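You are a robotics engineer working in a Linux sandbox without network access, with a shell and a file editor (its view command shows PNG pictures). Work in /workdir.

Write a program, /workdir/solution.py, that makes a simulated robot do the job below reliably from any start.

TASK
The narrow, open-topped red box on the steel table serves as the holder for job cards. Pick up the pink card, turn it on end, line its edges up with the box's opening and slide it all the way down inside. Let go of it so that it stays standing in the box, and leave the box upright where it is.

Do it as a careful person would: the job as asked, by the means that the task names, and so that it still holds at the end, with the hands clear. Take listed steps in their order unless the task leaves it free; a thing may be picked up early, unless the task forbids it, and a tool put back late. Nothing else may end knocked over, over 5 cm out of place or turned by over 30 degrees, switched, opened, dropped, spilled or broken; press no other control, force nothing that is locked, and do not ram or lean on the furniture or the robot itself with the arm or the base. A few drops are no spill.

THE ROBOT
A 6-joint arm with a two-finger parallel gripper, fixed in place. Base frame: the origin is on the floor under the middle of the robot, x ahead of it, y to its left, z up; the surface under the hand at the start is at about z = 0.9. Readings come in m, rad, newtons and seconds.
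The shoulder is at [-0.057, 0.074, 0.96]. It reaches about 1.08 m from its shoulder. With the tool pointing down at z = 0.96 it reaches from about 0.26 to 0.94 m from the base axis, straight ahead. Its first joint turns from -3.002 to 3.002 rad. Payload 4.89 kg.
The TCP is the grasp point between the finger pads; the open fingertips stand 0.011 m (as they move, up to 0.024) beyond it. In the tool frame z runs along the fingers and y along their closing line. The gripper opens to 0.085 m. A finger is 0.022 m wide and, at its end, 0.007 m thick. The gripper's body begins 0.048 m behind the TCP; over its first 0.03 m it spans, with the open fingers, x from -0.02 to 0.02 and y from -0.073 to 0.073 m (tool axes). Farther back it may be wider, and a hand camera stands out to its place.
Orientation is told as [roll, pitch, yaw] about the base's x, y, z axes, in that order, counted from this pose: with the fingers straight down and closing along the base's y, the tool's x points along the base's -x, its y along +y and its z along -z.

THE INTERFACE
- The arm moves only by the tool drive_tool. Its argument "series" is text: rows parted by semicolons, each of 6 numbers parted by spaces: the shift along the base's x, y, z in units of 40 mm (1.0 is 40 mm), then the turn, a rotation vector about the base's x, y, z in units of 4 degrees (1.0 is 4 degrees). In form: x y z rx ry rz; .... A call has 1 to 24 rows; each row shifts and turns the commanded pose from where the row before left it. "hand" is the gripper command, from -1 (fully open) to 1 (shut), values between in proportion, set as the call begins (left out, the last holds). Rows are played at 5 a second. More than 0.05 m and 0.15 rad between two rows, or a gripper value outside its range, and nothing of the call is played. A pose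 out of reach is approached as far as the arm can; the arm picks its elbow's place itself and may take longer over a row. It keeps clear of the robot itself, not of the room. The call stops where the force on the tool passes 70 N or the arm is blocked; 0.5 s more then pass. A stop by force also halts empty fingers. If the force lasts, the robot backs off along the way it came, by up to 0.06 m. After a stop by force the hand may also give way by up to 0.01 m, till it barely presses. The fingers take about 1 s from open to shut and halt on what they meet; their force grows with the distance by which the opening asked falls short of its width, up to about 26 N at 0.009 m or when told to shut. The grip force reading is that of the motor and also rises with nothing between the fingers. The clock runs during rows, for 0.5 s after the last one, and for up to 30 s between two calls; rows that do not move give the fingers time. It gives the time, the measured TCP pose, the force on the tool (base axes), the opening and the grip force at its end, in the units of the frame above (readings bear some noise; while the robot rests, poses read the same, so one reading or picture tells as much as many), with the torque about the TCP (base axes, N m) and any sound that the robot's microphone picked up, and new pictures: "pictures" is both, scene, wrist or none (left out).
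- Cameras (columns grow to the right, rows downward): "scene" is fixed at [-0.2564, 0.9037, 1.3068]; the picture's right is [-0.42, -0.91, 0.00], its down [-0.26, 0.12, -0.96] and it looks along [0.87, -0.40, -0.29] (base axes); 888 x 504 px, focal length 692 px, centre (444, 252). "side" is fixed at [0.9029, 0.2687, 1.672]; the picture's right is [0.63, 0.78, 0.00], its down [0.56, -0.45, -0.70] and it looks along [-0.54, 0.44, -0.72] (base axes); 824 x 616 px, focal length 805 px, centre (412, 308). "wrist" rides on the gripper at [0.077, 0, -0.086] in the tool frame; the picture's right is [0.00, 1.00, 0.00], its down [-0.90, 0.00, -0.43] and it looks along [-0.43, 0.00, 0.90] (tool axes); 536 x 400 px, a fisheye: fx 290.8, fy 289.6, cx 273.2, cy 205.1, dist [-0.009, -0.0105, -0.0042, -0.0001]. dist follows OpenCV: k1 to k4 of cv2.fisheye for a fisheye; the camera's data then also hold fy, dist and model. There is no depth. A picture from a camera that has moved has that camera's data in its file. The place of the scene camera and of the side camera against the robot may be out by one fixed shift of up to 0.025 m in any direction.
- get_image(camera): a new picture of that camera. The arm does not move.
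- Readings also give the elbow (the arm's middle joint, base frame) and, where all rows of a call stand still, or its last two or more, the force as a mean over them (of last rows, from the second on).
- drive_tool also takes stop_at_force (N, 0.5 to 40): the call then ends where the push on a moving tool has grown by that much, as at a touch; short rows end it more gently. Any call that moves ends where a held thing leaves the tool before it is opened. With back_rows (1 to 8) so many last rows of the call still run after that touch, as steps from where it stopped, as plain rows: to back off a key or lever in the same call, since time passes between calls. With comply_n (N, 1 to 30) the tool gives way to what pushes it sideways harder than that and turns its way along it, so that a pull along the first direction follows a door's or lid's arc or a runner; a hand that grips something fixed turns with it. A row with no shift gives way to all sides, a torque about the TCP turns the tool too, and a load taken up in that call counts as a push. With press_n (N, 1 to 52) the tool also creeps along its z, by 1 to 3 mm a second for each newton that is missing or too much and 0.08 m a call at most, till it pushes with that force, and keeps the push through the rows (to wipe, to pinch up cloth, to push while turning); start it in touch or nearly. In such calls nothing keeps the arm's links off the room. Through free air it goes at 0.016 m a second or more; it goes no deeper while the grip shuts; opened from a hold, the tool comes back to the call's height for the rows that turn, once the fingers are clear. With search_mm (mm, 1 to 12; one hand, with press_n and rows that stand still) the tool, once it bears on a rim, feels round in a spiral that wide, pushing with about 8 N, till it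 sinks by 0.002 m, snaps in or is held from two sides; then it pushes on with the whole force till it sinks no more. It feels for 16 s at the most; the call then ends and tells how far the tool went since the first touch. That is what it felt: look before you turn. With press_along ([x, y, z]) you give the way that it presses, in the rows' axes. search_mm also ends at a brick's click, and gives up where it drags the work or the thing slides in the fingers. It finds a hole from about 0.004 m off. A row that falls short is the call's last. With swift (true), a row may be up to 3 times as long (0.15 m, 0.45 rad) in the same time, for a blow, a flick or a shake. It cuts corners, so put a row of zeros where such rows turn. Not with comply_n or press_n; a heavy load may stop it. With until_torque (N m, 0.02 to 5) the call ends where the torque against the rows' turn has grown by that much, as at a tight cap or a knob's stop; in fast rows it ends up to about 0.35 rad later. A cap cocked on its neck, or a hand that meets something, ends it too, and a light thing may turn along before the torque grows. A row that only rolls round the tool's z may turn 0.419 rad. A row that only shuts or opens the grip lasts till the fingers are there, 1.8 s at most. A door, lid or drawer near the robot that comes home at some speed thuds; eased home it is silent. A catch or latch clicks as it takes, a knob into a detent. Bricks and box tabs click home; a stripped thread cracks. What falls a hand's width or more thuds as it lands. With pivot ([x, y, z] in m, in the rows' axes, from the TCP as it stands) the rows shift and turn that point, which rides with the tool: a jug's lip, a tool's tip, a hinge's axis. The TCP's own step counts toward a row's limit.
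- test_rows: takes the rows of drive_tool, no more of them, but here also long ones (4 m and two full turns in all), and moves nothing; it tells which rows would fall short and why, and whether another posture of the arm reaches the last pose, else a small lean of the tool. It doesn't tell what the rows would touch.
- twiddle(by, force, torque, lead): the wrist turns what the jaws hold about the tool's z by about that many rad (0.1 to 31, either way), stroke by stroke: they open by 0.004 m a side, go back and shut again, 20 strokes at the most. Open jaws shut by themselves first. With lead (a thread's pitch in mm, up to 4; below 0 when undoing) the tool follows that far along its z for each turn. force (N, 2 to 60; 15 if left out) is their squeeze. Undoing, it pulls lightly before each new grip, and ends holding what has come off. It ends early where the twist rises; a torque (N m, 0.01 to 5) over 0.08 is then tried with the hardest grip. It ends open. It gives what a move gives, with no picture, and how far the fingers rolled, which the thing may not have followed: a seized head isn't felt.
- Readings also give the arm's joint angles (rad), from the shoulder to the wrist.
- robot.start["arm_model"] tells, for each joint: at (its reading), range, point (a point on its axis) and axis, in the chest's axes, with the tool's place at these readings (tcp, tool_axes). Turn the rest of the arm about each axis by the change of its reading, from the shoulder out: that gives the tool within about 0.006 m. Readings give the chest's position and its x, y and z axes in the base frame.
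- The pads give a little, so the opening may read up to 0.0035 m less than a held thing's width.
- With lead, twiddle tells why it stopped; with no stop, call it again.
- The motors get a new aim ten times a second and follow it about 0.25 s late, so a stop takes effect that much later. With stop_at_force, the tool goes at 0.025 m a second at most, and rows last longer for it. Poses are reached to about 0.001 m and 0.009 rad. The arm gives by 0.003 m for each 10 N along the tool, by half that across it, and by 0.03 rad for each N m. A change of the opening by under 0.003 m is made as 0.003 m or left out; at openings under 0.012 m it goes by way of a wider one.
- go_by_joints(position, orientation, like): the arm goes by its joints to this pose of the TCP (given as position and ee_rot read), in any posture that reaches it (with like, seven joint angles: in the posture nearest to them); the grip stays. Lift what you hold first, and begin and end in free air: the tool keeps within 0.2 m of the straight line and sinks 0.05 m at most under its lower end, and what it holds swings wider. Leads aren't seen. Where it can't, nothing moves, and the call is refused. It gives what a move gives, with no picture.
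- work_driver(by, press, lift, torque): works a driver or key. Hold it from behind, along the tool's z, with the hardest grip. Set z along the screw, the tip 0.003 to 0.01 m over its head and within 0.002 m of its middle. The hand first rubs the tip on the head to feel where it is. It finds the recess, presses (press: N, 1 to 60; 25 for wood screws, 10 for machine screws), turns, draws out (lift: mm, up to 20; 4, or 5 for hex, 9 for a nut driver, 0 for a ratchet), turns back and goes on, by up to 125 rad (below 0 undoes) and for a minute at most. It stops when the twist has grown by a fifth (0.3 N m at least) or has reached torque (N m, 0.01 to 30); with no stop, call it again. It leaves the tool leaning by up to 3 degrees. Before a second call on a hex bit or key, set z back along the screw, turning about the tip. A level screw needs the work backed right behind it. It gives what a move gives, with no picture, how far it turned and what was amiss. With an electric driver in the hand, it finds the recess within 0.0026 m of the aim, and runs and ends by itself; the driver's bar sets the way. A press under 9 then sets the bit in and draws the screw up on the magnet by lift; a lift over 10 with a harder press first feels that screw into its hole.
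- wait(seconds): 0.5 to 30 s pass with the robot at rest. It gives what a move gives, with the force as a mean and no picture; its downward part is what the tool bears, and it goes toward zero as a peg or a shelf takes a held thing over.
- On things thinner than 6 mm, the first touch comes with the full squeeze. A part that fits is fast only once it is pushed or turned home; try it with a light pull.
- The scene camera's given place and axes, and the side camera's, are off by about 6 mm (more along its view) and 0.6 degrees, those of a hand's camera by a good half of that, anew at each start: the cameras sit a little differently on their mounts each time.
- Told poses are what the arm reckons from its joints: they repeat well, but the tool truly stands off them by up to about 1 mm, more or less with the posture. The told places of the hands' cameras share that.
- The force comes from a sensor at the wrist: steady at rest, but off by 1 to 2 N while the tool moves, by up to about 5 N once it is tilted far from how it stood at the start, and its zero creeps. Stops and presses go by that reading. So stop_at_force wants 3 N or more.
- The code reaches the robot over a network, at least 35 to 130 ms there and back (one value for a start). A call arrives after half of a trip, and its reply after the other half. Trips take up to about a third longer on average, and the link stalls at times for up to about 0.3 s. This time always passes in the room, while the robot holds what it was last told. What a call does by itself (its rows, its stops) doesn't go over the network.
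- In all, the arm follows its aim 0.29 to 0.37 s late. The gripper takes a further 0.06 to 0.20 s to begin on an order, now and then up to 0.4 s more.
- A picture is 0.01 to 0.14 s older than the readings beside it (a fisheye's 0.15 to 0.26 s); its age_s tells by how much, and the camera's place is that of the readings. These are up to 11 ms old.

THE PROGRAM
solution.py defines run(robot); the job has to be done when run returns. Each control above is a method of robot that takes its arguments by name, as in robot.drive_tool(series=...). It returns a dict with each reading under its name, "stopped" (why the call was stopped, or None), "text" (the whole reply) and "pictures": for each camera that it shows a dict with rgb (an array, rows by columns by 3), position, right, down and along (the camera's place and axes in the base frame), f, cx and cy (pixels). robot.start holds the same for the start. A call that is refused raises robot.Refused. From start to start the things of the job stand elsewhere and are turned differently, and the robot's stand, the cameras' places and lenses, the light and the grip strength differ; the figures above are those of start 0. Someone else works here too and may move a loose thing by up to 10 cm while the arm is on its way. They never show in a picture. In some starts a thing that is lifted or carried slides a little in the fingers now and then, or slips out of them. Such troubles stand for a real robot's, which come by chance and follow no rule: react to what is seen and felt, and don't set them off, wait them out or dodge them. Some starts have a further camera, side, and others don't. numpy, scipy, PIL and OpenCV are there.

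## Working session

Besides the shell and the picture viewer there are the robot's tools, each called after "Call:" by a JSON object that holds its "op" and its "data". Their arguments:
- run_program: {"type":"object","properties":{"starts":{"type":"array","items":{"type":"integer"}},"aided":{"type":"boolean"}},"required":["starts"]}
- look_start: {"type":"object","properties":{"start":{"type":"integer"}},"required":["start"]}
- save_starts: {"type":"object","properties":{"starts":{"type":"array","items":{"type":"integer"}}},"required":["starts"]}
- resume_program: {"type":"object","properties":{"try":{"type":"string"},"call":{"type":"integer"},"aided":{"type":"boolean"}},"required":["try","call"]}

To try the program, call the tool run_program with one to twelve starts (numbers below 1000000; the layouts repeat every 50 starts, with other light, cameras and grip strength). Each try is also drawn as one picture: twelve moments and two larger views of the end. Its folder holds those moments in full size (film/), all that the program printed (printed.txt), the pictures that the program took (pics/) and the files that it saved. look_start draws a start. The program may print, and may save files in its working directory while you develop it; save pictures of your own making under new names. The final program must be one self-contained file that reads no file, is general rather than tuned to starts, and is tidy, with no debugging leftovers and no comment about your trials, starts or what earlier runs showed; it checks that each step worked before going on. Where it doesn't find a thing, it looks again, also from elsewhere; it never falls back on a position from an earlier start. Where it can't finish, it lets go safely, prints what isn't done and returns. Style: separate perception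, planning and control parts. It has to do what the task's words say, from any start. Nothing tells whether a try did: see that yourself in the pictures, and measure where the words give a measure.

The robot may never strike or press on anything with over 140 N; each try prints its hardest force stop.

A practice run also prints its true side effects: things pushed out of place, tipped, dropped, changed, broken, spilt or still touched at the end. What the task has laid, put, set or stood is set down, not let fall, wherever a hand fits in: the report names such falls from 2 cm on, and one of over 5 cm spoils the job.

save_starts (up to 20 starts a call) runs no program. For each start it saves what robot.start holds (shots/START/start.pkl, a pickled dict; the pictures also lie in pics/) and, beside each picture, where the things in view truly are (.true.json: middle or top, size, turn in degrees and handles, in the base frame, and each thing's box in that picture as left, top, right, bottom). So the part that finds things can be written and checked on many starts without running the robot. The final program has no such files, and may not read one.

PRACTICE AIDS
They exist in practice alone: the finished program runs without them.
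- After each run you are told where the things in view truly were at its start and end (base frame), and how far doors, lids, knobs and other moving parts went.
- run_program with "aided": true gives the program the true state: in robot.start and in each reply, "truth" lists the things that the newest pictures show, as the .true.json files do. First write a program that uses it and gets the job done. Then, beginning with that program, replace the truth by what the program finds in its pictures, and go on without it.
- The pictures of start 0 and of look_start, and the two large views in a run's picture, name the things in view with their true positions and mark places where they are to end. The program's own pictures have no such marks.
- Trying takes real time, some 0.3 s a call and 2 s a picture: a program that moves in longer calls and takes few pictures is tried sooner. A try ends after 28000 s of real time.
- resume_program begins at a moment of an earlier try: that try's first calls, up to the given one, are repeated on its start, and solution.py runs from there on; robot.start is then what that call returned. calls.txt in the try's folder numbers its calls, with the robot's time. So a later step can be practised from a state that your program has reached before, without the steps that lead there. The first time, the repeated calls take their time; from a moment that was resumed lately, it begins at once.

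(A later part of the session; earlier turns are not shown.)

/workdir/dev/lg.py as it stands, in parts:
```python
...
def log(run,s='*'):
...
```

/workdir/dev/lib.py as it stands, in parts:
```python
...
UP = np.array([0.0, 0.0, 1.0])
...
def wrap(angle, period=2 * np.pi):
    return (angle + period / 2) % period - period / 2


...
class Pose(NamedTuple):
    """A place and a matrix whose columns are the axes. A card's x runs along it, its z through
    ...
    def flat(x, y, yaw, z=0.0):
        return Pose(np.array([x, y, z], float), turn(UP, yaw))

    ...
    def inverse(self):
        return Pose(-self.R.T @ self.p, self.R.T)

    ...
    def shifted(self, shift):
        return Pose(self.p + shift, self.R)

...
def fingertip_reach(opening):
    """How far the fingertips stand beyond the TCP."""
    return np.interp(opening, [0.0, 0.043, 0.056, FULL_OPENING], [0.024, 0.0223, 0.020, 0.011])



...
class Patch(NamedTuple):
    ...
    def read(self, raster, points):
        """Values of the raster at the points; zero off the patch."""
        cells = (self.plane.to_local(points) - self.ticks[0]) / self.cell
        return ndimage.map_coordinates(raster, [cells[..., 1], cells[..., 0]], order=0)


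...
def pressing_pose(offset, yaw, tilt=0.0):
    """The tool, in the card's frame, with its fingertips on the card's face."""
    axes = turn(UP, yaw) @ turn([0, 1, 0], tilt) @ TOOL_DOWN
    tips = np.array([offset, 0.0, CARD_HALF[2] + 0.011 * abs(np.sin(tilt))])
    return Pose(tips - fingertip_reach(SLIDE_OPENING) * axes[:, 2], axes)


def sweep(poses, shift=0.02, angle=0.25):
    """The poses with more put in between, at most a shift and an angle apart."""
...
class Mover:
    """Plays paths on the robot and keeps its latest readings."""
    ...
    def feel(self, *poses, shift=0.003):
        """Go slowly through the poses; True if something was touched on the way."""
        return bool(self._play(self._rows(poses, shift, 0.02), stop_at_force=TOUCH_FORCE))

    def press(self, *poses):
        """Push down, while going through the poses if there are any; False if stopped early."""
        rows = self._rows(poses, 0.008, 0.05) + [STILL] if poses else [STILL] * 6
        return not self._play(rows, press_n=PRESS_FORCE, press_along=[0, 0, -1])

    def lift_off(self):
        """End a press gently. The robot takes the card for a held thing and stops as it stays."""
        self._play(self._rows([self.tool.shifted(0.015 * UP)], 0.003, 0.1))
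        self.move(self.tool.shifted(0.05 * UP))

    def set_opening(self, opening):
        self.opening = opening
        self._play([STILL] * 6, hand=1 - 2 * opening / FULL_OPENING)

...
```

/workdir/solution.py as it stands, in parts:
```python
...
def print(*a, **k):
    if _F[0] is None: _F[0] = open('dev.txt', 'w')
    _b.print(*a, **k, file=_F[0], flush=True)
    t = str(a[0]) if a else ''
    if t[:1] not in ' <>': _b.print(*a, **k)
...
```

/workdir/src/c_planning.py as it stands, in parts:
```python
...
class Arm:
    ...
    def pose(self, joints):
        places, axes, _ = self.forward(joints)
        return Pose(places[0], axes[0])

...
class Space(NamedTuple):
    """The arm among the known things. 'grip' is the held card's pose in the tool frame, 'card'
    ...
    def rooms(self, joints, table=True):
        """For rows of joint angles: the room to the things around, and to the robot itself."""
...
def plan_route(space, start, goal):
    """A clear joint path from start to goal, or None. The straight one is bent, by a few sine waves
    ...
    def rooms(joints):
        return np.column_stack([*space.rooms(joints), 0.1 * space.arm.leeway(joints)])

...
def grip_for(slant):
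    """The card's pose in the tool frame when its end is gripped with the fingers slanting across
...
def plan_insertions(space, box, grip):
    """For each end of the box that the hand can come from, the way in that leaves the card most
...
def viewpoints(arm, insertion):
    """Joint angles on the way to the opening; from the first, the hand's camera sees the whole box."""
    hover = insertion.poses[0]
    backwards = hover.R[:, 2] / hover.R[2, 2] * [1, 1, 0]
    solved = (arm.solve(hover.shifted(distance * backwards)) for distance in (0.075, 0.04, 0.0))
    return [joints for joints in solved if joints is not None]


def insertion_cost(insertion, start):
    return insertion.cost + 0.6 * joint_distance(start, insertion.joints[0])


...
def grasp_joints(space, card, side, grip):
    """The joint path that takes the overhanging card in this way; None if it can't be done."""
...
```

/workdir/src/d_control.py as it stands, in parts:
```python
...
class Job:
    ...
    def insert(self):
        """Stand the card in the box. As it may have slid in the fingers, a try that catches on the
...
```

```bash
cd /workdir; grep -c "70 N" runs/0*/dev.txt | grep -v ":0"; for f in $(grep -l "Setback: a move was stopped" runs/*/dev.txt); do echo "== $f"; awk '/>> take/{t=1} t&&/^    #/&&!/picture/{print} /Setback|card_stands/{if(t)print; t=0}' $f | awk '/.hand.: 1.0/{p=1} p{print} /Setback|card_stands/{p=0}' | sed -E 's/F \[.*\] w/w/; s/stopped in row/ROW/; s/: the held.*//' | cut -c1-110; done 2>&1 | head -150
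```

```text
runs/021_start79/dev.txt:3
== runs/016_start52/dev.txt
    #72 t100.5 rows6 {'hand': 1.0} [0.2007, 0.4841, 0.9025] w 0.0024 30.1  
    #73 t102.8 rows8  [0.2001, 0.4853, 0.9776] w 0.0024 30.0  
    #77 t109.7 rows24  [0.3228, 0.6748, 1.1876] w 0.0 26.8 ROW 21
Setback: a move was stopped (ROW 21
    #129 t185.1 rows6 {'hand': 1.0} [0.1988, 0.5214, 0.9025] w 0.0024 29.8  
    #130 t187.5 rows8  [0.198, 0.5219, 0.9777] w 0.0024 30.3  
    #134 t195.1 rows24  [0.2358, 0.754, 1.4204] w 0.0024 30.1  
    #135 t199.8 rows24  [0.3534, 0.8412, 1.2437] w 0.0 28.7 ROW 20
Setback: a move was stopped (ROW 20
== runs/018_start59/dev.txt
    #102 t127.2 rows6 {'hand': 1.0} [0.2527, 0.4736, 0.9022] w 0.0023 38.3  
    #103 t128.9 rows5  [0.2528, 0.4728, 0.9775] w 0.0023 37.9  
    #105 t133.3 rows24  [0.3938, 0.5527, 1.0152] w 0.0 32.7 ROW 16
Setback: a move was stopped (ROW 16
    #149 t194.7 rows6 {'hand': 1.0} [0.2529, 0.4773, 0.9028] w 0.0023 38.1  
    #150 t196.4 rows5  [0.2529, 0.4768, 0.9778] w 0.0023 37.6  
    #152 t202.6 rows24  [0.4268, 0.5885, 1.0486] w 0.0023 37.6  
    #153 t205.5 rows11  [0.4226, 0.6062, 1.0917] w 0.0023 37.6  
    #157 t209.8 rows9  [0.3905, 0.771, 1.1224] w 0.0023 38.0  
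    #162 t216.7 rows24 {'stop_at_force': 4.0} [0.3845, 0.771, 1.0273] w 0.0023 37.5  
    #163 t217.9 rows6 {'stop_at_force': 4.0} [0.3835, 0.7715, 1.0232] w 0.0023 37.6 ROW 3: the force on the to
    #164 t220.8 rows6 {'hand': -0.06} [0.3834, 0.7715, 1.0233] w 0.0449 0.0  
    #165 t223.5 rows10  [0.3694, 0.7029, 1.0941] w 0.0449 0.1  
>> card_stands
== runs/020_start52/dev.txt
    #111 t155.1 rows6 {'hand': 1.0} [0.1969, 0.5299, 0.9018] w 0.0024 29.3  
    #112 t156.9 rows5  [0.1977, 0.5293, 0.9779] w 0.0024 30.2  
    #114 t162.9 rows24  [0.5582, 0.4553, 1.0399] w 0.0024 29.7  
    #115 t164.9 rows24  [0.6657, 0.4117, 1.081] w 0.0 26.7 ROW 7
Setback: a move was stopped (ROW 7
    #158 t237.1 rows6 {'hand': 1.0} [0.2047, 0.3451, 0.9028] w 0.0024 29.4  
    #159 t238.9 rows5  [0.2052, 0.3458, 0.9774] w 0.0024 30.1  
    #161 t245.2 rows24  [0.273, 0.6141, 1.1394] w 0.0024 29.6  
    #162 t248.1 rows24  [0.3087, 0.7129, 1.3726] w 0.0 29.1 ROW 11
Setback: a move was stopped (ROW 11
    #215 t326.1 rows6 {'hand': 1.0} [0.1857, 0.868, 0.9024] w 0.0024 30.1  
    #216 t327.8 rows5  [0.1852, 0.8656, 0.9777] w 0.0024 30.0  
    #218 t334.0 rows24  [0.5281, 0.8643, 1.2614] w 0.0024 29.8  
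    #219 t337.3 rows13  [0.4845, 0.8344, 1.1184] w 0.0024 29.9  
    #222 t340.0 rows4  [0.5433, 0.872, 1.1183] w 0.0024 30.3  
    #225 t346.8 rows24 {'stop_at_force': 4.0} [0.5404, 0.8819, 1.0255] w 0.0024 29.4  
    #226 t348.1 rows6 {'stop_at_force': 4.0} [0.5402, 0.8804, 1.0217] w 0.0024 29.9 ROW 4: the force on the to
    #229 t351.9 rows6 {'hand': -0.06} [0.5406, 0.8812, 1.0217] w 0.0448 0.1  
    #230 t354.6 rows10  [0.4896, 0.8391, 1.0918] w 0.0448 0.0  
>> card_stands
== runs/020_start69/dev.txt
    #76 t100.4 rows6 {'hand': 1.0} [0.2002, 0.4746, 0.9024] w 0.0025 16.7  
    #77 t102.1 rows5  [0.2003, 0.4747, 0.978] w 0.0025 16.4  
    #79 t106.6 rows24  [0.3523, 0.5627, 1.0583] w 0.0 17.8 ROW 18
Setback: a move was stopped (ROW 18
    #124 t177.8 rows6 {'hand': 1.0} [0.2004, 0.4718, 0.9021] w 0.0025 16.2  
    #125 t179.7 rows5  [0.2012, 0.4729, 0.9782] w 0.0025 16.1  
    #127 t185.0 rows24  [0.4164, 0.5976, 1.107] w 0.0 16.5 ROW 22
Setback: a move was stopped (ROW 22
    #191 t278.6 rows6 {'hand': 1.0} [0.1979, 0.5049, 0.9025] w 0.0025 16.1  
    #192 t280.2 rows5  [0.1996, 0.5041, 0.9772] w 0.0025 16.2  
    #194 t286.1 rows24  [0.2478, 0.7403, 1.2753] w 0.0025 16.2  
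    #195 t290.8 rows20  [0.4453, 0.8165, 1.1167] w 0.0025 17.1  
    #198 t293.5 rows4  [0.4034, 0.8713, 1.1162] w 0.0025 16.5  
    #201 t300.3 rows24 {'stop_at_force': 4.0} [0.4093, 0.88, 1.0303] w 0.0025 16.4 ROW 24: the force on the to
    #204 t303.9 rows6 {'hand': -0.06} [0.4093, 0.8799, 1.0303] w 0.0446 0.1  
    #205 t306.7 rows10  [0.425, 0.8243, 1.1001] w 0.0446 0.1  
>> card_stands
== runs/020_start76/dev.txt
    #88 t124.7 rows6 {'hand': 1.0} [0.2016, 0.5243, 0.9022] w 0.0024 26.5  
    #89 t126.4 rows5  [0.2024, 0.5231, 0.9782] w 0.0024 26.1  
    #91 t131.0 rows24  [0.3664, 0.5802, 1.0883] w 0.0 24.2 ROW 17
Setback: a move was stopped (ROW 17
    #133 t196.0 rows6 {'hand': 1.0} [0.202, 0.4984, 0.902] w 0.0024 26.4  
    #134 t197.7 rows5  [0.2027, 0.4991, 0.9781] w 0.0024 26.5  
    #136 t202.3 rows24  [0.3839, 0.5687, 1.0967] w 0.0 25.6 ROW 19
Setback: a move was stopped (ROW 19
    #178 t266.5 rows6 {'hand': 1.0} [0.2015, 0.5152, 0.9031] w 0.0024 26.0  
    #179 t268.2 rows5  [0.202, 0.5144, 0.9772] w 0.0024 25.6  
    #181 t274.0 rows24  [0.4336, 0.5917, 1.1196] w 0.0024 25.9  
    #182 t278.9 rows21  [0.5861, 0.5905, 1.123] w 0.0024 25.6  
    #185 t281.6 rows4  [0.6436, 0.6316, 1.1235] w 0.0024 26.2  
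    #188 t288.3 rows24 {'stop_at_force': 4.0} [0.636, 0.6408, 1.0298] w 0.0024 26.1  
    #189 t289.9 rows7 {'stop_at_force': 4.0} [0.6347, 0.643, 1.0196] w 0.0024 25.9 ROW 5: the force on the too
    #192 t293.6 rows6 {'hand': -0.06} [0.6341, 0.6437, 1.0194] w 0.0447 0.1  
    #193 t296.3 rows10  [0.5861, 0.6005, 1.0966] w 0.0447 0.0  
>> card_stands
== runs/021_start51/dev.txt
    #72 t108.3 rows6 {'hand': 1.0} [0.201, 0.4748, 0.9019] w 0.0025 21.8  
    #73 t110.2 rows5  [0.2004, 0.4737, 0.9782] w 0.0025 21.7  
    #75 t116.2 rows24  [0.3891, 0.496, 0.9901] w 0.0025 21.9  
    #76 t121.7 rows24  [0.4306, 0.5062, 1.0329] w 0.0025 21.9  
    #77 t126.5 rows20  [0.5215, 0.4869, 1.1229] w 0.0025 22.0  
    #81 t131.0 rows11  [0.5209, 0.4166, 1.1228] w 0.0 21.5 ROW 11
Setback: a move was stopped (ROW 11
== runs/021_start79/dev.txt
    #92 t120.3 rows6 {'hand': 1.0} [0.2033, 0.4425, 0.9022] w 0.0024 30.4  
    #93 t122.0 rows5  [0.2037, 0.4411, 0.978] w 0.0024 30.7  
    #95 t128.1 rows24  [0.394, 0.405, 0.9892] w 0.0024 30.5  
    #96 t133.0 rows24  [0.4196, 0.5335, 1.0527] w 0.0 27.3 ROW 22
Setback: a move was stopped (ROW 22
    #256 t346.4 rows6 {'hand': 1.0} [0.2058, 0.4362, 0.9023] w 0.0024 30.8  
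    #257 t348.2 rows5  [0.2065, 0.4368, 0.9782] w 0.0024 31.1  
    #259 t354.1 rows24  [0.3932, 0.4058, 0.9893] w 0.0024 30.9  
    #260 t359.1 rows24  [0.4161, 0.537, 1.0538] w 0.0 30.2 ROW 21
Setback: a move was stopped (ROW 21
    #306 t430.4 rows6 {'hand': 1.0} [0.205, 0.4385, 0.9028] w 0.0024 30.8  
    #307 t432.1 rows5  [0.2052, 0.4386, 0.9773] w 0.0024 30.9  
    #309 t438.2 rows24  [0.3936, 0.4048, 0.9908] w 0.001 29.3  
    #310 t440.2 rows24  [0.424, 0.4217, 1.0013] w 0.0 29.7 ROW 8
Setback: a move was stopped (ROW 8
    #373 t535.5 rows6 {'hand': 1.0} [0.2073, 0.397, 0.9024] w 0.0024 30.8  
    #374 t537.2 rows5  [0.2082, 0.396, 0.9778] w 0.0024 31.0  
    #376 t543.4 rows24  [0.4017, 0.4059, 0.9927] w 0.0024 31.0  
    #377 t549.1 rows24  [0.4336, 0.5521, 1.0936] w 0.0024 31.2  
    #378 t552.2 rows12  [0.3047, 0.6701, 1.1235] w 0.0024 30.6  
    #382 t560.1 rows24  [0.48, 0.5322, 1.087] w 0.0024 30.9  
    #383 t561.6 rows4  [0.5249, 0.5428, 1.1016] w 0.0024 31.1  
    #387 t569.3 rows23  [0.359, 0.6292, 1.1223] w 0.0024 30.8  
    #388 t574.8 rows24 {'stop_at_force': 4.0} [0.3515, 0.6187, 1.0304] w 0.0024 31.0  
    #389 t576.4 rows8 {'stop_at_force': 4.0} [0.35, 0.6172, 1.0211] w 0.0024 31.2 ROW 5: the force on the tool
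    #392 t580.3 rows6 {'hand': -0.06} [0.3497, 0.6164, 1.0211] w 0.0448 0.0  
    #393 t583.0 rows10  [0.3105, 0.6093, 1.0975] w 0.0448 0.0  
>> card_stands
```

```bash
cd /workdir; sed -n '136,200p' runs/021_start79/dev.txt | grep -v -E "picture|^>>>> card_is" | sed -E 's/\| box err.*//' | cut -c1-200
```

```text
>> measure_box
    #108 t145.9 rows6  [0.4962, 0.545, 1.1287] F [-0.3, -2.1, 0.2] w 0.0178 0.1  
<< measure_box cpu 0.7 | card err 12.7 91.5 mm -47.7 deg 
>> bring_to_edge
    plan_approach pick c1.74 y0.44 yaw-2 sl42 s1 slide cost 1.53 hold 180 (0.411 0.445 47) (0.411 0.445 47) (0.300 0.440 47) (0.300 0.440 -2) (0.256 0.439 -2)
>>> slide
    #111 t152.3 rows6 {'hand': -0.13} [0.4961, 0.5449, 1.1287] F [-0.4, -1.9, 0.2] w 0.0479 0.1  
    #113 t154.8 rows8  [0.4244, 0.4595, 0.9839] F [-0.3, 0.1, -0.4] w 0.0479 0.0  
<<<< card_is_at cpu 0.0 | card err 12.0 92.3 mm -47.8 deg 
    #116 t157.3 rows3  [0.4238, 0.4597, 0.9532] F [-0.7, -0.2, 0.9] w 0.0479 0.0  
    #117 t160.3 rows13 {'stop_at_force': 4.0} [0.4238, 0.46, 0.9238] F [-0.1, 0.3, 1.4] w 0.0479 0.6 stopped in row 12: the force on the tool changed by as much as was asked; the commanded pose now li
      TRUE job card [0.411 0.445 0.901] yaw 47.0 tilt 180 [0.9, 0.902] 
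    #118 t162.3 rows6 {'press_n': 15.0} [0.4239, 0.4596, 0.923] F [-2.5, -1.4, 14.6] w 0.0486 3.3  
<<<< card_is_at cpu 0.0 | card err -1.2 0.3 mm 0.2 deg 
    #121 t164.5 rows16 {'press_n': 15.0} [0.4233, 0.4602, 0.9239] F [-0.6, -0.4, 2.6] w 0.0479 0.1 stopped in row 2: the force on the tool passed its limit at 70 N (the readings are from after the sto
      TRUE job card [0.411 0.446 0.901] yaw 47.0 tilt 180 [0.9, 0.902] 
<<<< card_is_at cpu 0.0 | card err -1.1 -0.6 mm 0.1 deg 
    #124 t167.6 rows6  [0.4232, 0.4602, 0.9383] F [-0.3, 0.4, -0.4] w 0.0479 0.2  
    #125 t168.9 rows3  [0.4231, 0.4601, 0.988] F [0.1, -0.2, -0.3] w 0.0479 0.0  
<<< slide cpu 0.1 | card err -1.1 -0.6 mm 0.1 deg 
>>> look_at_card
    #127 t171.4 rows8  [0.4399, 0.4483, 1.0729] F [-0.6, -0.9, 0.1] w 0.0479 0.0  
<<< look_at_card cpu 0.2 | card err 0.2 -0.9 mm 0.2 deg 
    plan_approach pick c1.74 y0.44 yaw-2 sl42 s1 slide cost 1.55 hold 180 (0.411 0.445 47) (0.411 0.445 47) (0.300 0.441 47) (0.300 0.441 -2) (0.256 0.439 -2)
>>> slide
    #130 t176.8 rows6 {'hand': -0.13} [0.4399, 0.4484, 1.0729] F [-0.2, -0.9, 0.1] w 0.0479 0.1  
    #132 t179.2 rows8  [0.425, 0.46, 0.9833] F [-0.5, 0.3, 0.7] w 0.0479 0.0  
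<<<< card_is_at cpu 0.0 | card err -0.2 -0.5 mm 0.2 deg 
    #135 t181.6 rows2  [0.4239, 0.4599, 0.9537] F [-0.1, -0.2, 0.3] w 0.0479 0.0  
    #136 t184.7 rows13 {'stop_at_force': 4.0} [0.4241, 0.4597, 0.9235] F [-0.2, 0.4, 0.9] w 0.0479 0.5 stopped in row 13: the force on the tool changed by as much as was asked; the commanded pose now 
    #137 t186.6 rows6 {'press_n': 15.0} [0.424, 0.4597, 0.923] F [-2.6, -1.6, 15.6] w 0.0486 3.5  
<<<< card_is_at cpu 0.0 | card err -0.6 -0.1 mm 0.1 deg 
    #140 t191.8 rows16 {'press_n': 15.0} [0.3173, 0.456, 0.923] F [3.9, 0.5, 15.4] w 0.0493 3.8  
      TRUE job card [0.305 0.441 0.901] yaw 47.0 tilt 180 [0.9, 0.902] 
<<<< card_is_at cpu 0.0 | card err -1.4 0.1 mm 0.1 deg 
    #143 t197.5 rows19 {'press_n': 15.0} [0.3191, 0.4413, 0.9225] F [-1.3, 2.4, 13.3] w 0.0493 3.6  
      TRUE job card [0.304 0.437 0.901] yaw 23.0 tilt 180 [0.9, 0.902] 
<<<< card_is_at cpu 0.0 | card err -5.0 5.1 mm -24.5 deg 
    #146 t199.7 rows6  [0.3183, 0.4403, 0.9239] F [-1.4, 0.3, 2.2] w 0.0479 0.1 stopped in row 3: the held thing left the tool; the commanded pose is now the measured one 
      TRUE job card [0.304 0.436 0.901] yaw 23.0 tilt 180 [0.9, 0.902] 
    #147 t201.1 rows3  [0.318, 0.4399, 0.9739] F [-0.3, 0.0, -0.1] w 0.0479 0.1  
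<<< slide cpu 0.2 | card err -5.0 6.1 mm -24.5 deg 
>>> look_at_card
    #149 t202.8 rows4  [0.3283, 0.4451, 1.0723] F [-0.5, -0.7, -0.1] w 0.0479 0.1  
<<< look_at_card cpu 0.2 | card err -0.5 -0.6 mm -0.1 deg 
    plan_approach pick c1.75 y0.43 yaw-2 sl42 s1 slide cost 0.36 hold 180 (0.303 0.435 23) (0.303 0.435 23) (0.300 0.435 23) (0.300 0.435 -2) (0.256 0.434 -2)
>>> slide
    #152 t208.1 rows6 {'hand': -0.13} [0.3283, 0.4452, 1.0723] F [-0.6, -0.6, -0.1] w 0.0479 0.1  
```

```bash
cd /workdir; ls runs/021_start79; grep -n -E "^ ?(121|162|219|96|260|309|310)\b" runs/021_start79/calls.txt | cut -c1-400; sed -n '205,325p' runs/021_start79/dev.txt | grep -E "press_n|TRUE|plan_appr" | sed -E 's/\| box err.*//' | cut -c1-170
```

```text
calls.txt
dev.txt
film
film.png
log.pkl
pics
printed.txt
solution.py
96:96 133.0 s drive_tool
121:121 164.5 s drive_tool
162:162 219.9 s drive_tool
219:219 292.6 s drive_tool
260:260 359.1 s drive_tool
309:309 438.2 s drive_tool
310:310 440.2 s drive_tool
    #159 t217.2 rows6 {'press_n': 15.0} [0.3223, 0.4439, 0.9231] F [-3.0, -2.2, 14.6] w 0.0486 2.8  
    #162 t219.9 rows10 {'press_n': 15.0} [0.3224, 0.4429, 0.9239] F [-0.2, 0.3, 0.4] w 0.0479 0.0 stopped in row 5: the force on the tool passed its limit at 70 N (the re
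      TRUE job card [0.304 0.436 0.901] yaw 22.0 tilt 180 [0.9, 0.902] 
    plan_approach pick c1.74 y0.43 yaw-2 sl42 s1 slide cost 0.37 hold 180 (0.305 0.436 22) (0.305 0.436 22) (0.300 0.436 22) (0.300 0.436 -2) (0.256 0.434 -2)
      TRUE job card [0.305 0.437 0.901] yaw 22.0 tilt 180 [0.9, 0.902] 
    #178 t240.8 rows6 {'press_n': 15.0} [0.3231, 0.4445, 0.9233] F [-2.2, -2.2, 14.5] w 0.0486 2.8  
    #181 t244.7 rows10 {'press_n': 15.0} [0.3207, 0.4362, 0.923] F [0.1, 2.0, 14.0] w 0.0493 3.9  
      TRUE job card [0.304 0.435 0.901] yaw 16.0 tilt 180 [0.9, 0.902] 
      TRUE job card [0.304 0.434 0.901] yaw 16.0 tilt 180 [0.9, 0.902] 
      TRUE job card [0.304 0.433 0.901] yaw 16.0 tilt 180 [0.9, 0.902] 
    plan_approach pick c1.75 y0.43 yaw-2 sl42 s1 slide cost 0.34 hold 180 (0.304 0.432 16) (0.304 0.432 16) (0.301 0.432 16) (0.301 0.432 -2) (0.257 0.430 -2)
    #197 t265.5 rows6 {'press_n': 15.0} [0.3227, 0.4396, 0.9232] F [-2.3, -1.6, 14.8] w 0.0486 3.3  
    #200 t269.0 rows8 {'press_n': 15.0} [0.3213, 0.4326, 0.9232] F [-1.8, 1.7, 13.7] w 0.0486 3.3  
      TRUE job card [0.304 0.431 0.901] yaw 9.0 tilt 180 [0.9, 0.902] 
      TRUE job card [0.303 0.43  0.901] yaw 9.0 tilt 180 [0.9, 0.902] 
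    plan_approach pick c1.76 y0.43 yaw-2 sl42 s1 slide cost 0.30 hold 180 (0.303 0.429 9) (0.303 0.429 9) (0.301 0.429 9) (0.301 0.429 -2) (0.257 0.427 -2)
    #216 t289.8 rows6 {'press_n': 15.0} [0.3234, 0.4327, 0.9233] F [-0.6, -1.2, 14.2] w 0.0486 3.4  
    #219 t292.6 rows5 {'press_n': 15.0} [0.3229, 0.4303, 0.9238] F [0.1, -0.3, 2.6] w 0.0479 0.5 stopped in row 5: the force on the tool passed its limit at 70 N (the rea
      TRUE job card [0.304 0.431 0.901] yaw 7.0 tilt 180 [0.9, 0.902] 
    plan_approach pick c1.76 y0.43 yaw-2 sl42 s1 slide cost 0.30 hold 180 (0.304 0.430 7) (0.304 0.430 7) (0.301 0.430 7) (0.301 0.430 -2) (0.257 0.428 -2)
    #235 t313.3 rows6 {'press_n': 15.0} [0.3238, 0.4338, 0.9232] F [-2.8, -2.0, 14.8] w 0.0486 3.3  
    #238 t316.2 rows5 {'press_n': 15.0} [0.3219, 0.43, 0.9232] F [1.0, 1.3, 14.1] w 0.0486 3.2  
      TRUE job card [0.302 0.43  0.901] yaw 1.0 tilt 180 [0.9, 0.902] 
    #241 t319.6 rows7 {'press_n': 15.0} [0.2791, 0.4267, 0.9229] F [3.8, -0.1, 15.5] w 0.0486 3.0  
      TRUE job card [0.259 0.427 0.901] yaw -2.0 tilt 180 [0.9, 0.902] 
```

View /workdir/runs/021_start51/film.png

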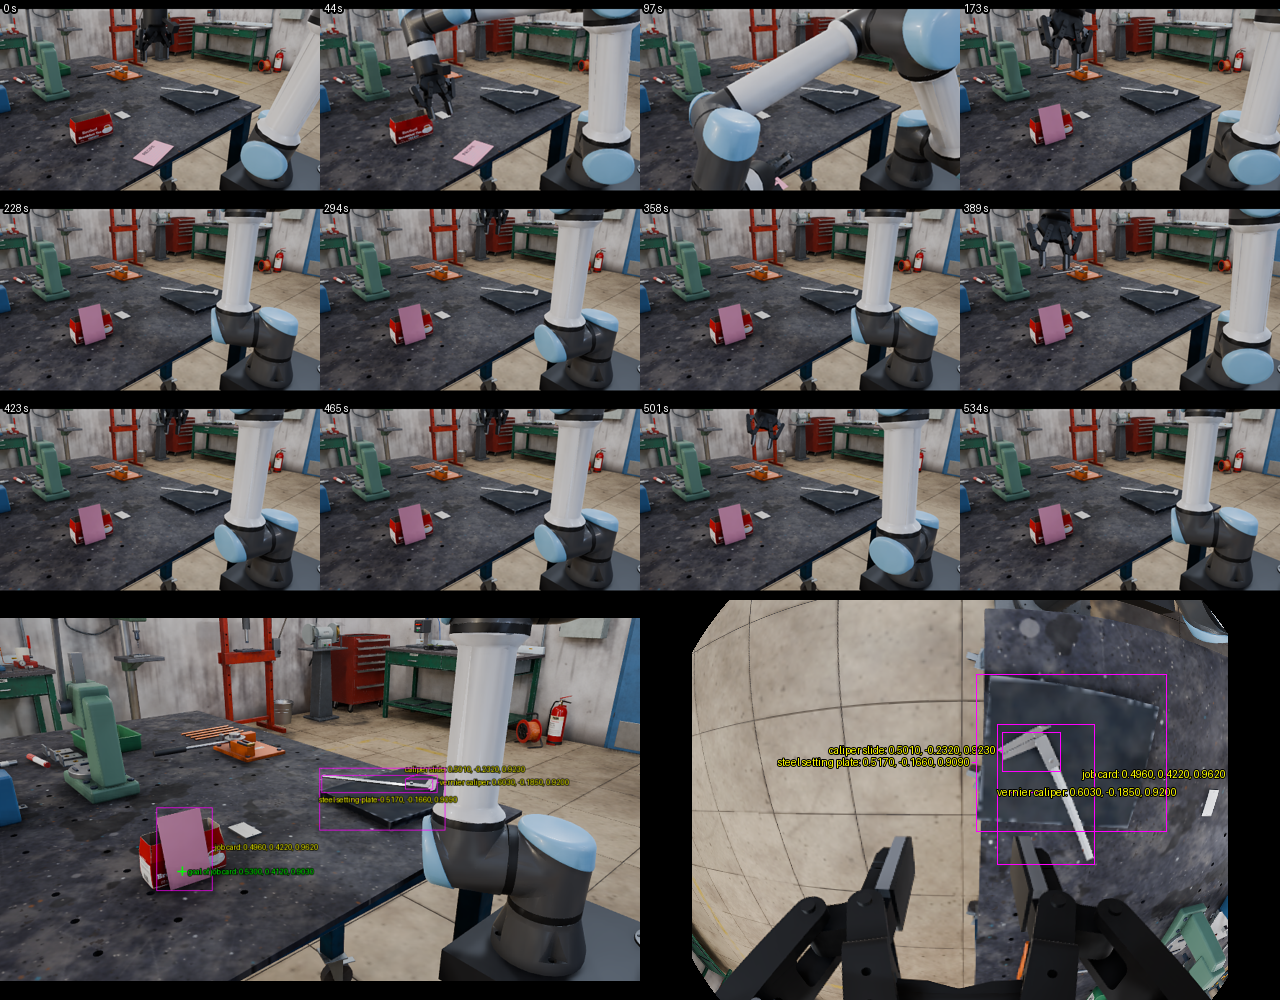

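```bash
cd /workdir; cp dev/lib.py solution.py; cat >> solution.py <<'E'

def run(robot):
    m = Mover(robot)
    def show(tag, r):
        t = [t for t in r.get('truth') or [] if t['name'] == 'job card']
        print(tag, r['time_s'], r['position'], round(r['ee_rot'][2], 3), r['ft_force'], r['moment'], r['gripper_width'], (r['stopped'] or '')[:70], t and (t[0]['centre'], t[0]['yaw'], t[0]['tilt']))
    show('start', robot.start)
    for k in range(8):
        r = robot.drive_tool(series="0 0 0 0 0 -0.7;0 0 0 0 0 -0.7;0 0 0 0 0 -0.7;0 0 0 0 0 0", press_n=15, press_along=[0, 0, -1])
        show(k, r)
        if r['stopped']: print(r['text'][:700])
E
```

```text
(no output)
```

Call:
{"op": "resume_program", "data": {"try": "021_start79", "call": 161, "aided": true}}

```text
start 79: the program ran to its end; ended at 231 s after 8 calls; force stops 1, the hardest at 70 N; side effects: job card is still touched; picture: runs/022_start79/film.png
truly, at the start (base frame, m): job card middle [0.46, 0.439, 0.901], turned -178.0 degrees; tea box top [0.372, 0.631, 0.903], turned 139.0 degrees; type plate middle [0.6, 0.42, 0.902], turned 0.0 degrees; tea box middle [0.372, 0.631, 0.939], turned 139.0 degrees; steel setting plate middle [0.517, 0.018, 0.909], turned -4.0 degrees; vernier caliper middle [0.603, -0.001, 0.92], turned 29.0 degrees
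truly, at the end (base frame, m): job card middle [0.302, 0.442, 0.901], turned 13.0 degrees; tea box top [0.372, 0.631, 0.903], turned 139.0 degrees; tea box middle [0.372, 0.631, 0.939], turned 139.0 degrees; type plate middle [0.6, 0.42, 0.902], turned 0.0 degrees
start 218.4 [0.3223, 0.4439, 0.9231] 0.394 [-2.9, -1.9, 14.6] [-0.12, -0.02, 0.02] 0.0486  ([0.304, 0.436, 0.901], 23.0, 180)
0 220.0 [0.3238, 0.4444, 0.9231] 0.257 [-0.3, 0.1, 13.2] [0.0, -0.05, 0.17] 0.0486  ([0.304, 0.437, 0.901], 21.0, 180)
1 221.5 [0.3234, 0.4444, 0.9229] 0.113 [-0.7, -0.9, 15.7] [-0.01, 0.02, 0.18] 0.0493  ([0.303, 0.438, 0.901], 19.0, 180)
2 223.0 [0.323, 0.4444, 0.9227] -0.037 [-0.8, 0.1, 13.7] [0.02, 0.05, 0.22] 0.0493  ([0.302, 0.44, 0.901], 17.0, 180)
3 224.6 [0.3235, 0.4444, 0.9226] -0.18 [1.0, 0.4, 13.5] [0.09, -0.03, 0.22] 0.0493  ([0.302, 0.44, 0.901], 16.0, 180)
4 226.1 [0.3232, 0.4444, 0.9224] -0.332 [-1.2, -1.1, 16.5] [0.1, 0.03, 0.21] 0.0497  ([0.302, 0.441, 0.901], 15.0, 180)
5 227.6 [0.3233, 0.4446, 0.9224] -0.473 [-0.6, -0.1, 13.8] [0.09, -0.01, 0.16] 0.0493  ([0.302, 0.441, 0.901], 14.0, 180)
6 229.1 [0.3237, 0.4443, 0.9224] -0.625 [-0.7, 0.0, 15.4] [0.02, -0.02, 0.18] 0.0497  ([0.302, 0.442, 0.901], 13.0, 180)
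7 230.7 [0.3228, 0.4445, 0.9223] -0.772 [-0.3, -0.1, 13.6] [0.11, -0.02, 0.16] 0.0497  ([0.302, 0.442, 0.901], 13.0, 180)
```

```bash
cd /workdir; python - <<'E'
import re,glob
for f in sorted(glob.glob('runs/01[68]*/dev.txt')+glob.glob('runs/02[01]*/dev.txt')):
    out=[];prev=None;tilt=None;yaw=None;y0=None
    L=open(f).read().split('\n')
    for i,l in enumerate(L):
        m=re.search(r'TRUE job card .* yaw (\S+) tilt (\S+)',l)
        if m: yaw=float(m[1]); tilt=m[2]
        if l.startswith('>>> slide'): out.append('|' + ('F' if tilt=='180' else '')); y0=None
        m=re.search(r'<<<< card_is_at .*card err (\S+) (\S+) mm (\S+) deg',l)
        if m:
            if y0 is not None:
                d=(yaw-y0+180)%360-180
                if abs(d)>6 or abs(float(m[3]))>4: out.append('%.0f(%.0f)'%(d,float(m[3])))
            y0=yaw
        if l.startswith('>> take'): out.append('T')
    print(f[5:16],' '.join(out))
E
```

```text
016_start51 | | T
016_start52 | T | T
016_start55 | | T
016_start60 | T
018_start50 | | 75(0) T
018_start52 | -75(1) T
018_start53 | | -117(1) T
018_start54 | -11(-0) T
018_start56 | | 46(-0) T
018_start57 | | -18(-0) T
018_start58 | 50(-0) T
018_start59 | | | 8(0) T | 37(0) T
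018_start61 | -9(0) T
018_start62 | | 12(0) T
020_start50 | -47(-41) | -39(0) T
020_start52 | | -42(-31) | -32(1) T | -65(0) T |F 47(0) T
020_start53 | | 46(0) | 8(-0) T
020_start55 | 38(0) T
020_start61 | -8(-0) | T
020_start69 | T | 40(1) T | | 40(0) T
020_start70 | 54(0) | T
020_start76 | | -74(1) T | 35(0) T | 46(1) T
021_start51 | -107(0) T
021_start56 | | 52(-0) T
021_start60 | 65(0) T
021_start69 | T
021_start70 | 55(0) T
021_start73 | 48(0) T
021_start74 | | 69(-0) T
021_start79 | | T | -48(0) |F -24(-24) |F |F -6(-18) |F -7(-0) |F |F T | -51(-0) T | -12(-0) 67(25) |F 25(-0) T
```

```bash
cd /workdir; cp dev/lib.py solution.py; cat >> solution.py <<'E'

def run(robot):
    global PRESS_FORCE
    m = Mover(robot)
    def card():
        r = robot.get_image(camera='wrist')
        t = [t for t in r['truth'] if t['name'] == 'job card'][0]
        return Pose.flat(*t['centre'][:2], np.radians(t['yaw']), 0.901)
    m.lift_off()
    sign = 1
    for force, opening, yaw, offset, move in [(15, .048, np.pi, .02, 0), (8, .048, np.pi, .02, 0), (15, .048, np.pi, .02, 0.05), (15, .048, np.pi, 0, 0), (15, .048, np.pi/2, 0.0, 0), (15, .075, np.pi/2, 0, 0), (15, .058, np.pi, 0.02, 0), (25, .048, np.pi, .02, 0), (5, .048, np.pi, .02, 0)]:
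        PRESS_FORCE = force
        m.set_opening(opening)
        c = card()
        tool = c @ pressing_pose(offset, yaw)
        tool = tool.shifted((fingertip_reach(opening) - fingertip_reach(.048)) * UP)
        m.move(tool.shifted(0.02 * UP))
        m.feel(tool.shifted(-0.008 * UP)); m.press()
        c = card(); hold = c.inverse() @ m.tool
        goal = Pose.flat(c.p[0] + move, c.p[1], c.yaw + sign * 0.5, 0.901)
        ok = m.press(*[p @ hold for p in sweep([c, goal])])
        d = card()
        print(force, opening, round(yaw, 1), offset, move, 'turned %.0f of %.0f' % (np.degrees(wrap(d.yaw - c.yaw)), sign * 28.6), ok, d.p[:2], 'z', m.tool.p[2])
        sign = -sign
        m.lift_off()
E
```

```text
(no output)
```

Call:
{"op": "resume_program", "data": {"try": "021_start79", "call": 161, "aided": true}}

```text
start 79: the program crashed; ended at 231 s after 6 calls; force stops 0; side effects: none; picture: runs/023_start79/film.png
truly, at the start (base frame, m): job card middle [0.46, 0.439, 0.901], turned -178.0 degrees; tea box top [0.372, 0.631, 0.903], turned 139.0 degrees; type plate middle [0.6, 0.42, 0.902], turned 0.0 degrees; tea box middle [0.372, 0.631, 0.939], turned 139.0 degrees; steel setting plate middle [0.517, 0.018, 0.909], turned -4.0 degrees; vernier caliper middle [0.603, -0.001, 0.92], turned 29.0 degrees
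truly, at the end (base frame, m): job card middle [0.304, 0.436, 0.901], turned 23.0 degrees; tea box top [0.372, 0.631, 0.903], turned 139.0 degrees; tea box middle [0.372, 0.631, 0.939], turned 139.0 degrees; type plate middle [0.6, 0.42, 0.902], turned 0.0 degrees
Traceback (most recent call last):
  File "solution.py", line 1505, in run
    m.move(tool.shifted(0.02 * UP))
    ~~~~~~^^^^^^^^^^^^^^^^^^^^^^^^^
  File "solution.py", line 1114, in move
    raise Setback("the arm fell short of a pose")
<run_path>.Setback: the arm fell short of a pose
```

```bash
cd /workdir; sed -i 's/tool = c @ pressing_pose(offset, yaw)/tool = c @ pressing_pose(offset, yaw - np.pi)/' solution.py
```

```text
(no output)
```

Call:
{"op": "resume_program", "data": {"try": "021_start79", "call": 161, "aided": true}}

```text
start 79: the program crashed; ended at 265 s after 34 calls; force stops 0; side effects: none; picture: runs/024_start79/film.png
truly, at the start (base frame, m): job card middle [0.46, 0.439, 0.901], turned -178.0 degrees; tea box top [0.372, 0.631, 0.903], turned 139.0 degrees; type plate middle [0.6, 0.42, 0.902], turned 0.0 degrees; tea box middle [0.372, 0.631, 0.939], turned 139.0 degrees; steel setting plate middle [0.517, 0.018, 0.909], turned -4.0 degrees; vernier caliper middle [0.603, -0.001, 0.92], turned 29.0 degrees
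truly, at the end (base frame, m): 
15 0.048 3.1 0.02 0 turned 10 of 29 True [0.305 0.441] z 0.9229
8 0.048 3.1 0.02 0 turned -15 of -29 True [0.303 0.439] z 0.9233
15 0.048 3.1 0.02 0.05 turned 28 of 29 True [0.351 0.44 ] z 0.923
Traceback (most recent call last):
  File "solution.py", line 1502, in run
    c = card()
  File "solution.py", line 1495, in card
    t = [t for t in r['truth'] if t['name'] == 'job card'][0]
        ~~~~~~~~~~~~~~~~~~~~~~~~~~~~~~~~~~~~~~~~~~~~~~~~~~^^^
IndexError: list index out of range
```

```bash
cd /workdir; python - <<'E'
s=open('solution.py').read()
s=s.replace("""        r = robot.get_image(camera='wrist')
        t = [t for t in r['truth'] if t['name'] == 'job card'][0]""","""        for cam in ('wrist', 'scene'):
            t = [t for t in robot.get_image(camera=cam)['truth'] if t['name'] == 'job card']
            if t: break
        t = t[0]""")
s=s.replace("[(15, .048, np.pi, .02, 0), (8, .048, np.pi, .02, 0), (15, .048, np.pi, .02, 0.05), (15, .048, np.pi, 0, 0), (15, .048, np.pi/2, 0.0, 0), (15, .075, np.pi/2, 0, 0), (15, .058, np.pi, 0.02, 0), (25, .048, np.pi, .02, 0), (5, .048, np.pi, .02, 0)]",
 "[(15, .048, np.pi, 0, 0), (15, .048, np.pi, 0, 0), (15, .058, np.pi, 0.02, 0), (25, .048, np.pi, .02, 0), (5, .048, np.pi, .02, 0), (15, .048, np.pi, .02, 0.025), (15, .048, np.pi, .02, -0.025), (15, .048, np.pi/2, 0.0, 0), (15, .075, np.pi/2, 0, 0), (15, .075, np.pi/2, 0, 0)]")
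open('solution.py','w').write(s)
E
```

```text
(no output)
```

Call:
{"op": "resume_program", "data": {"try": "021_start79", "call": 161, "aided": true}}

```text
start 79: the program ran to its end; ended at 367 s after 102 calls; force stops 0; side effects: none; picture: runs/025_start79/film.png
truly, at the start (base frame, m): job card middle [0.46, 0.439, 0.901], turned -178.0 degrees; tea box top [0.372, 0.631, 0.903], turned 139.0 degrees; type plate middle [0.6, 0.42, 0.902], turned 0.0 degrees; tea box middle [0.372, 0.631, 0.939], turned 139.0 degrees; steel setting plate middle [0.517, 0.018, 0.909], turned -4.0 degrees; vernier caliper middle [0.603, -0.001, 0.92], turned 29.0 degrees
truly, at the end (base frame, m): job card middle [0.305, 0.444, 0.901], turned 29.0 degrees; tea box top [0.372, 0.631, 0.903], turned 139.0 degrees; tea box middle [0.372, 0.631, 0.939], turned 139.0 degrees; type plate middle [0.6, 0.42, 0.902], turned 0.0 degrees
15 0.048 3.1 0 0 turned 5 of 29 True [0.304 0.435] z 0.9228
15 0.048 3.1 0 0 turned -5 of -29 True [0.302 0.435] z 0.9231
15 0.058 3.1 0.02 0 turned 23 of 29 True [0.303 0.438] z 0.9208
25 0.048 3.1 0.02 0 turned -16 of -29 True [0.304 0.439] z 0.9222
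5 0.048 3.1 0.02 0 turned 13 of 29 True [0.304 0.439] z 0.9235
15 0.048 3.1 0.02 0.025 turned -24 of -29 True [0.327 0.441] z 0.923
15 0.048 3.1 0.02 -0.025 turned 20 of 29 True [0.307 0.443] z 0.9231
15 0.048 1.6 0.0 0 turned -8 of -29 True [0.305 0.444] z 0.9229
15 0.075 1.6 0 0 turned 28 of 29 True [0.306 0.445] z 0.9159
15 0.075 1.6 0 0 turned -27 of -29 True [0.306 0.445] z 0.9159
```

```bash
cd /workdir; python - <<'E'
import sys; sys.path.insert(0,'/workdir/dev')
from lg import *
L,st=log(21,79)
e=[e for e in L if e['job']['edge'] is not None][-1]
edge,box=e['job']['edge'],e['job']['box']
m=Mover(type('R',(),{'start':st})); arm=m.arm
card=Pose.flat(0.254,0.432,np.radians(-2),0.901); g=grip_for(np.radians(42))
sp=Space(arm,0.0,edge,box,None,g); q=grasp_joints(sp,card,1,g)[-1]
ins=sorted(plan_insertions(sp,box,g),key=lambda i:insertion_cost(i,q))
goals=[j for p in ins for j in viewpoints(arm,p)]
r=plan_route(sp,q,goals[0])
ar,own=sp.rooms(r)
for k in range(0,60,2):
    T=arm.pose(r[k]); C=T@g
    print(k,T.p.round(3),C.p.round(3),'x',C.R[:,0].round(2),'n',C.R[:,2].round(2),'room %.3f own %.3f'%(ar[k],own[k]),r[k].round(2))
E
```

```text
0 [0.203 0.442 0.977] [0.254 0.432 0.977] x [ 1.   -0.03 -0.  ] n [0. 0. 1.] room 0.063 own 0.010 [ 1.4   0.68  1.47  0.57  2.54 -1.57]
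2 [0.249 0.442 0.982] [0.298 0.425 0.983] x [ 0.98 -0.18  0.05] n [-0.08 -0.16  0.98] room 0.039 own 0.011 [ 1.29  0.67  1.41  0.64  2.51 -1.51]
4 [0.292 0.438 0.987] [0.338 0.415 0.989] x [ 0.94 -0.33  0.09] n [-0.19 -0.28  0.94] room 0.046 own 0.010 [ 1.2   0.67  1.36  0.71  2.47 -1.45]
6 [0.327 0.432 0.991] [0.369 0.402 0.993] x [ 0.88 -0.47  0.12] n [-0.31 -0.37  0.88] room 0.043 own 0.007 [ 1.11  0.66  1.32  0.76  2.43 -1.39]
8 [0.351 0.425 0.994] [0.388 0.389 0.997] x [ 0.8  -0.59  0.13] n [-0.44 -0.41  0.8 ] room 0.039 own 0.005 [ 1.05  0.65  1.29  0.8   2.38 -1.31]
10 [0.364 0.419 0.996] [0.397 0.378 0.998] x [ 0.7  -0.7   0.15] n [-0.56 -0.41  0.72] room 0.041 own 0.004 [ 1.    0.65  1.27  0.84  2.32 -1.22]
12 [0.37  0.414 0.995] [0.398 0.37  0.997] x [ 0.6  -0.78  0.16] n [-0.68 -0.39  0.62] room 0.043 own 0.004 [ 0.97  0.64  1.26  0.86  2.27 -1.11]
14 [0.373 0.411 0.993] [0.395 0.364 0.996] x [ 0.49 -0.85  0.19] n [-0.79 -0.34  0.52] room 0.044 own 0.004 [ 0.95  0.64  1.25  0.88  2.23 -0.97]
16 [0.376 0.408 0.991] [0.393 0.359 0.995] x [ 0.37 -0.9   0.22] n [-0.88 -0.26  0.39] room 0.043 own 0.004 [ 0.93  0.64  1.25  0.89  2.21 -0.81]
18 [0.383 0.405 0.99 ] [0.394 0.355 0.995] x [ 0.24 -0.94  0.25] n [-0.95 -0.18  0.24] room 0.040 own 0.004 [ 0.92  0.64  1.25  0.9   2.21 -0.64]
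20 [0.392 0.404 0.99 ] [0.398 0.353 0.995] x [ 0.12 -0.96  0.26] n [-0.99 -0.1   0.07] room 0.039 own 0.005 [ 0.9   0.64  1.24  0.91  2.21 -0.47]
22 [0.404 0.404 0.991] [0.405 0.353 0.996] x [-0.   -0.97  0.25] n [-0.99 -0.02 -0.1 ] room 0.039 own 0.009 [ 0.89  0.64  1.23  0.92  2.23 -0.29]
24 [0.416 0.408 0.995] [0.413 0.357 0.998] x [-0.11 -0.97  0.21] n [-0.96  0.05 -0.27] room 0.040 own 0.016 [ 0.88  0.64  1.21  0.94  2.24 -0.13]
26 [0.425 0.416 1.   ] [0.418 0.365 1.   ] x [-0.2  -0.97  0.14] n [-0.9   0.13 -0.41] room 0.044 own 0.024 [0.88 0.64 1.19 0.96 2.25 0.01]
28 [0.429 0.428 1.007] [0.42  0.378 1.003] x [-0.27 -0.96  0.06] n [-0.83  0.2  -0.52] room 0.048 own 0.024 [0.89 0.65 1.16 0.98 2.25 0.14]
30 [0.428 0.444 1.012] [0.416 0.395 1.004] x [-0.32 -0.95 -0.03] n [-0.75  0.28 -0.6 ] room 0.050 own 0.024 [0.91 0.65 1.13 1.   2.24 0.25]
32 [0.422 0.462 1.017] [0.409 0.414 1.005] x [-0.36 -0.92 -0.12] n [-0.67  0.35 -0.66] room 0.047 own 0.025 [0.93 0.65 1.1  1.01 2.22 0.36]
34 [0.415 0.48  1.02 ] [0.4   0.433 1.004] x [-0.4  -0.89 -0.21] n [-0.57  0.42 -0.7 ] room 0.041 own 0.026 [0.95 0.66 1.08 1.03 2.21 0.48]
36 [0.408 0.496 1.023] [0.393 0.451 1.003] x [-0.42 -0.86 -0.3 ] n [-0.47  0.49 -0.73] room 0.039 own 0.026 [0.97 0.66 1.05 1.04 2.2  0.6 ]
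38 [0.405 0.509 1.027] [0.39  0.466 1.003] x [-0.44 -0.81 -0.39] n [-0.35  0.55 -0.76] room 0.040 own 0.026 [0.99 0.67 1.03 1.05 2.21 0.74]
40 [0.407 0.519 1.034] [0.392 0.479 1.005] x [-0.44 -0.76 -0.49] n [-0.21  0.61 -0.76] room 0.043 own 0.025 [1.   0.67 1.01 1.06 2.22 0.87]
42 [0.414 0.528 1.044] [0.4   0.491 1.012] x [-0.42 -0.69 -0.59] n [-0.07  0.67 -0.74] room 0.052 own 0.024 [1.01 0.68 0.98 1.08 2.24 1.01]
44 [0.423 0.536 1.06 ] [0.41  0.502 1.023] x [-0.39 -0.62 -0.68] n [ 0.07  0.72 -0.69] room 0.068 own 0.023 [1.01 0.67 0.95 1.09 2.26 1.14]
46 [0.43  0.545 1.078] [0.42  0.514 1.038] x [-0.34 -0.54 -0.77] n [ 0.2   0.76 -0.62] room 0.066 own 0.022 [1.01 0.67 0.92 1.1  2.28 1.26]
48 [0.433 0.555 1.098] [0.426 0.529 1.054] x [-0.28 -0.46 -0.85] n [ 0.32  0.79 -0.53] room 0.054 own 0.021 [1.02 0.66 0.88 1.11 2.3  1.38]
50 [0.429 0.569 1.115] [0.425 0.547 1.069] x [-0.21 -0.37 -0.91] n [ 0.41  0.81 -0.42] room 0.042 own 0.021 [1.04 0.66 0.85 1.12 2.31 1.49]
52 [0.416 0.587 1.128] [0.415 0.569 1.08 ] x [-0.15 -0.27 -0.95] n [ 0.49  0.82 -0.31] room 0.039 own 0.021 [1.07 0.66 0.81 1.14 2.3  1.61]
54 [0.394 0.609 1.134] [0.396 0.595 1.084] x [-0.09 -0.18 -0.98] n [ 0.55  0.82 -0.2 ] room 0.040 own 0.021 [1.11 0.67 0.79 1.15 2.3  1.74]
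56 [0.363 0.633 1.133] [0.368 0.624 1.083] x [-0.03 -0.08 -1.  ] n [ 0.59  0.8  -0.09] room 0.037 own 0.022 [1.16 0.68 0.76 1.16 2.29 1.87]
58 [0.325 0.657 1.127] [0.333 0.653 1.076] x [ 0.02  0.01 -1.  ] n [0.64 0.77 0.02] room 0.032 own 0.023 [1.22 0.7  0.75 1.17 2.27 2.02]
```

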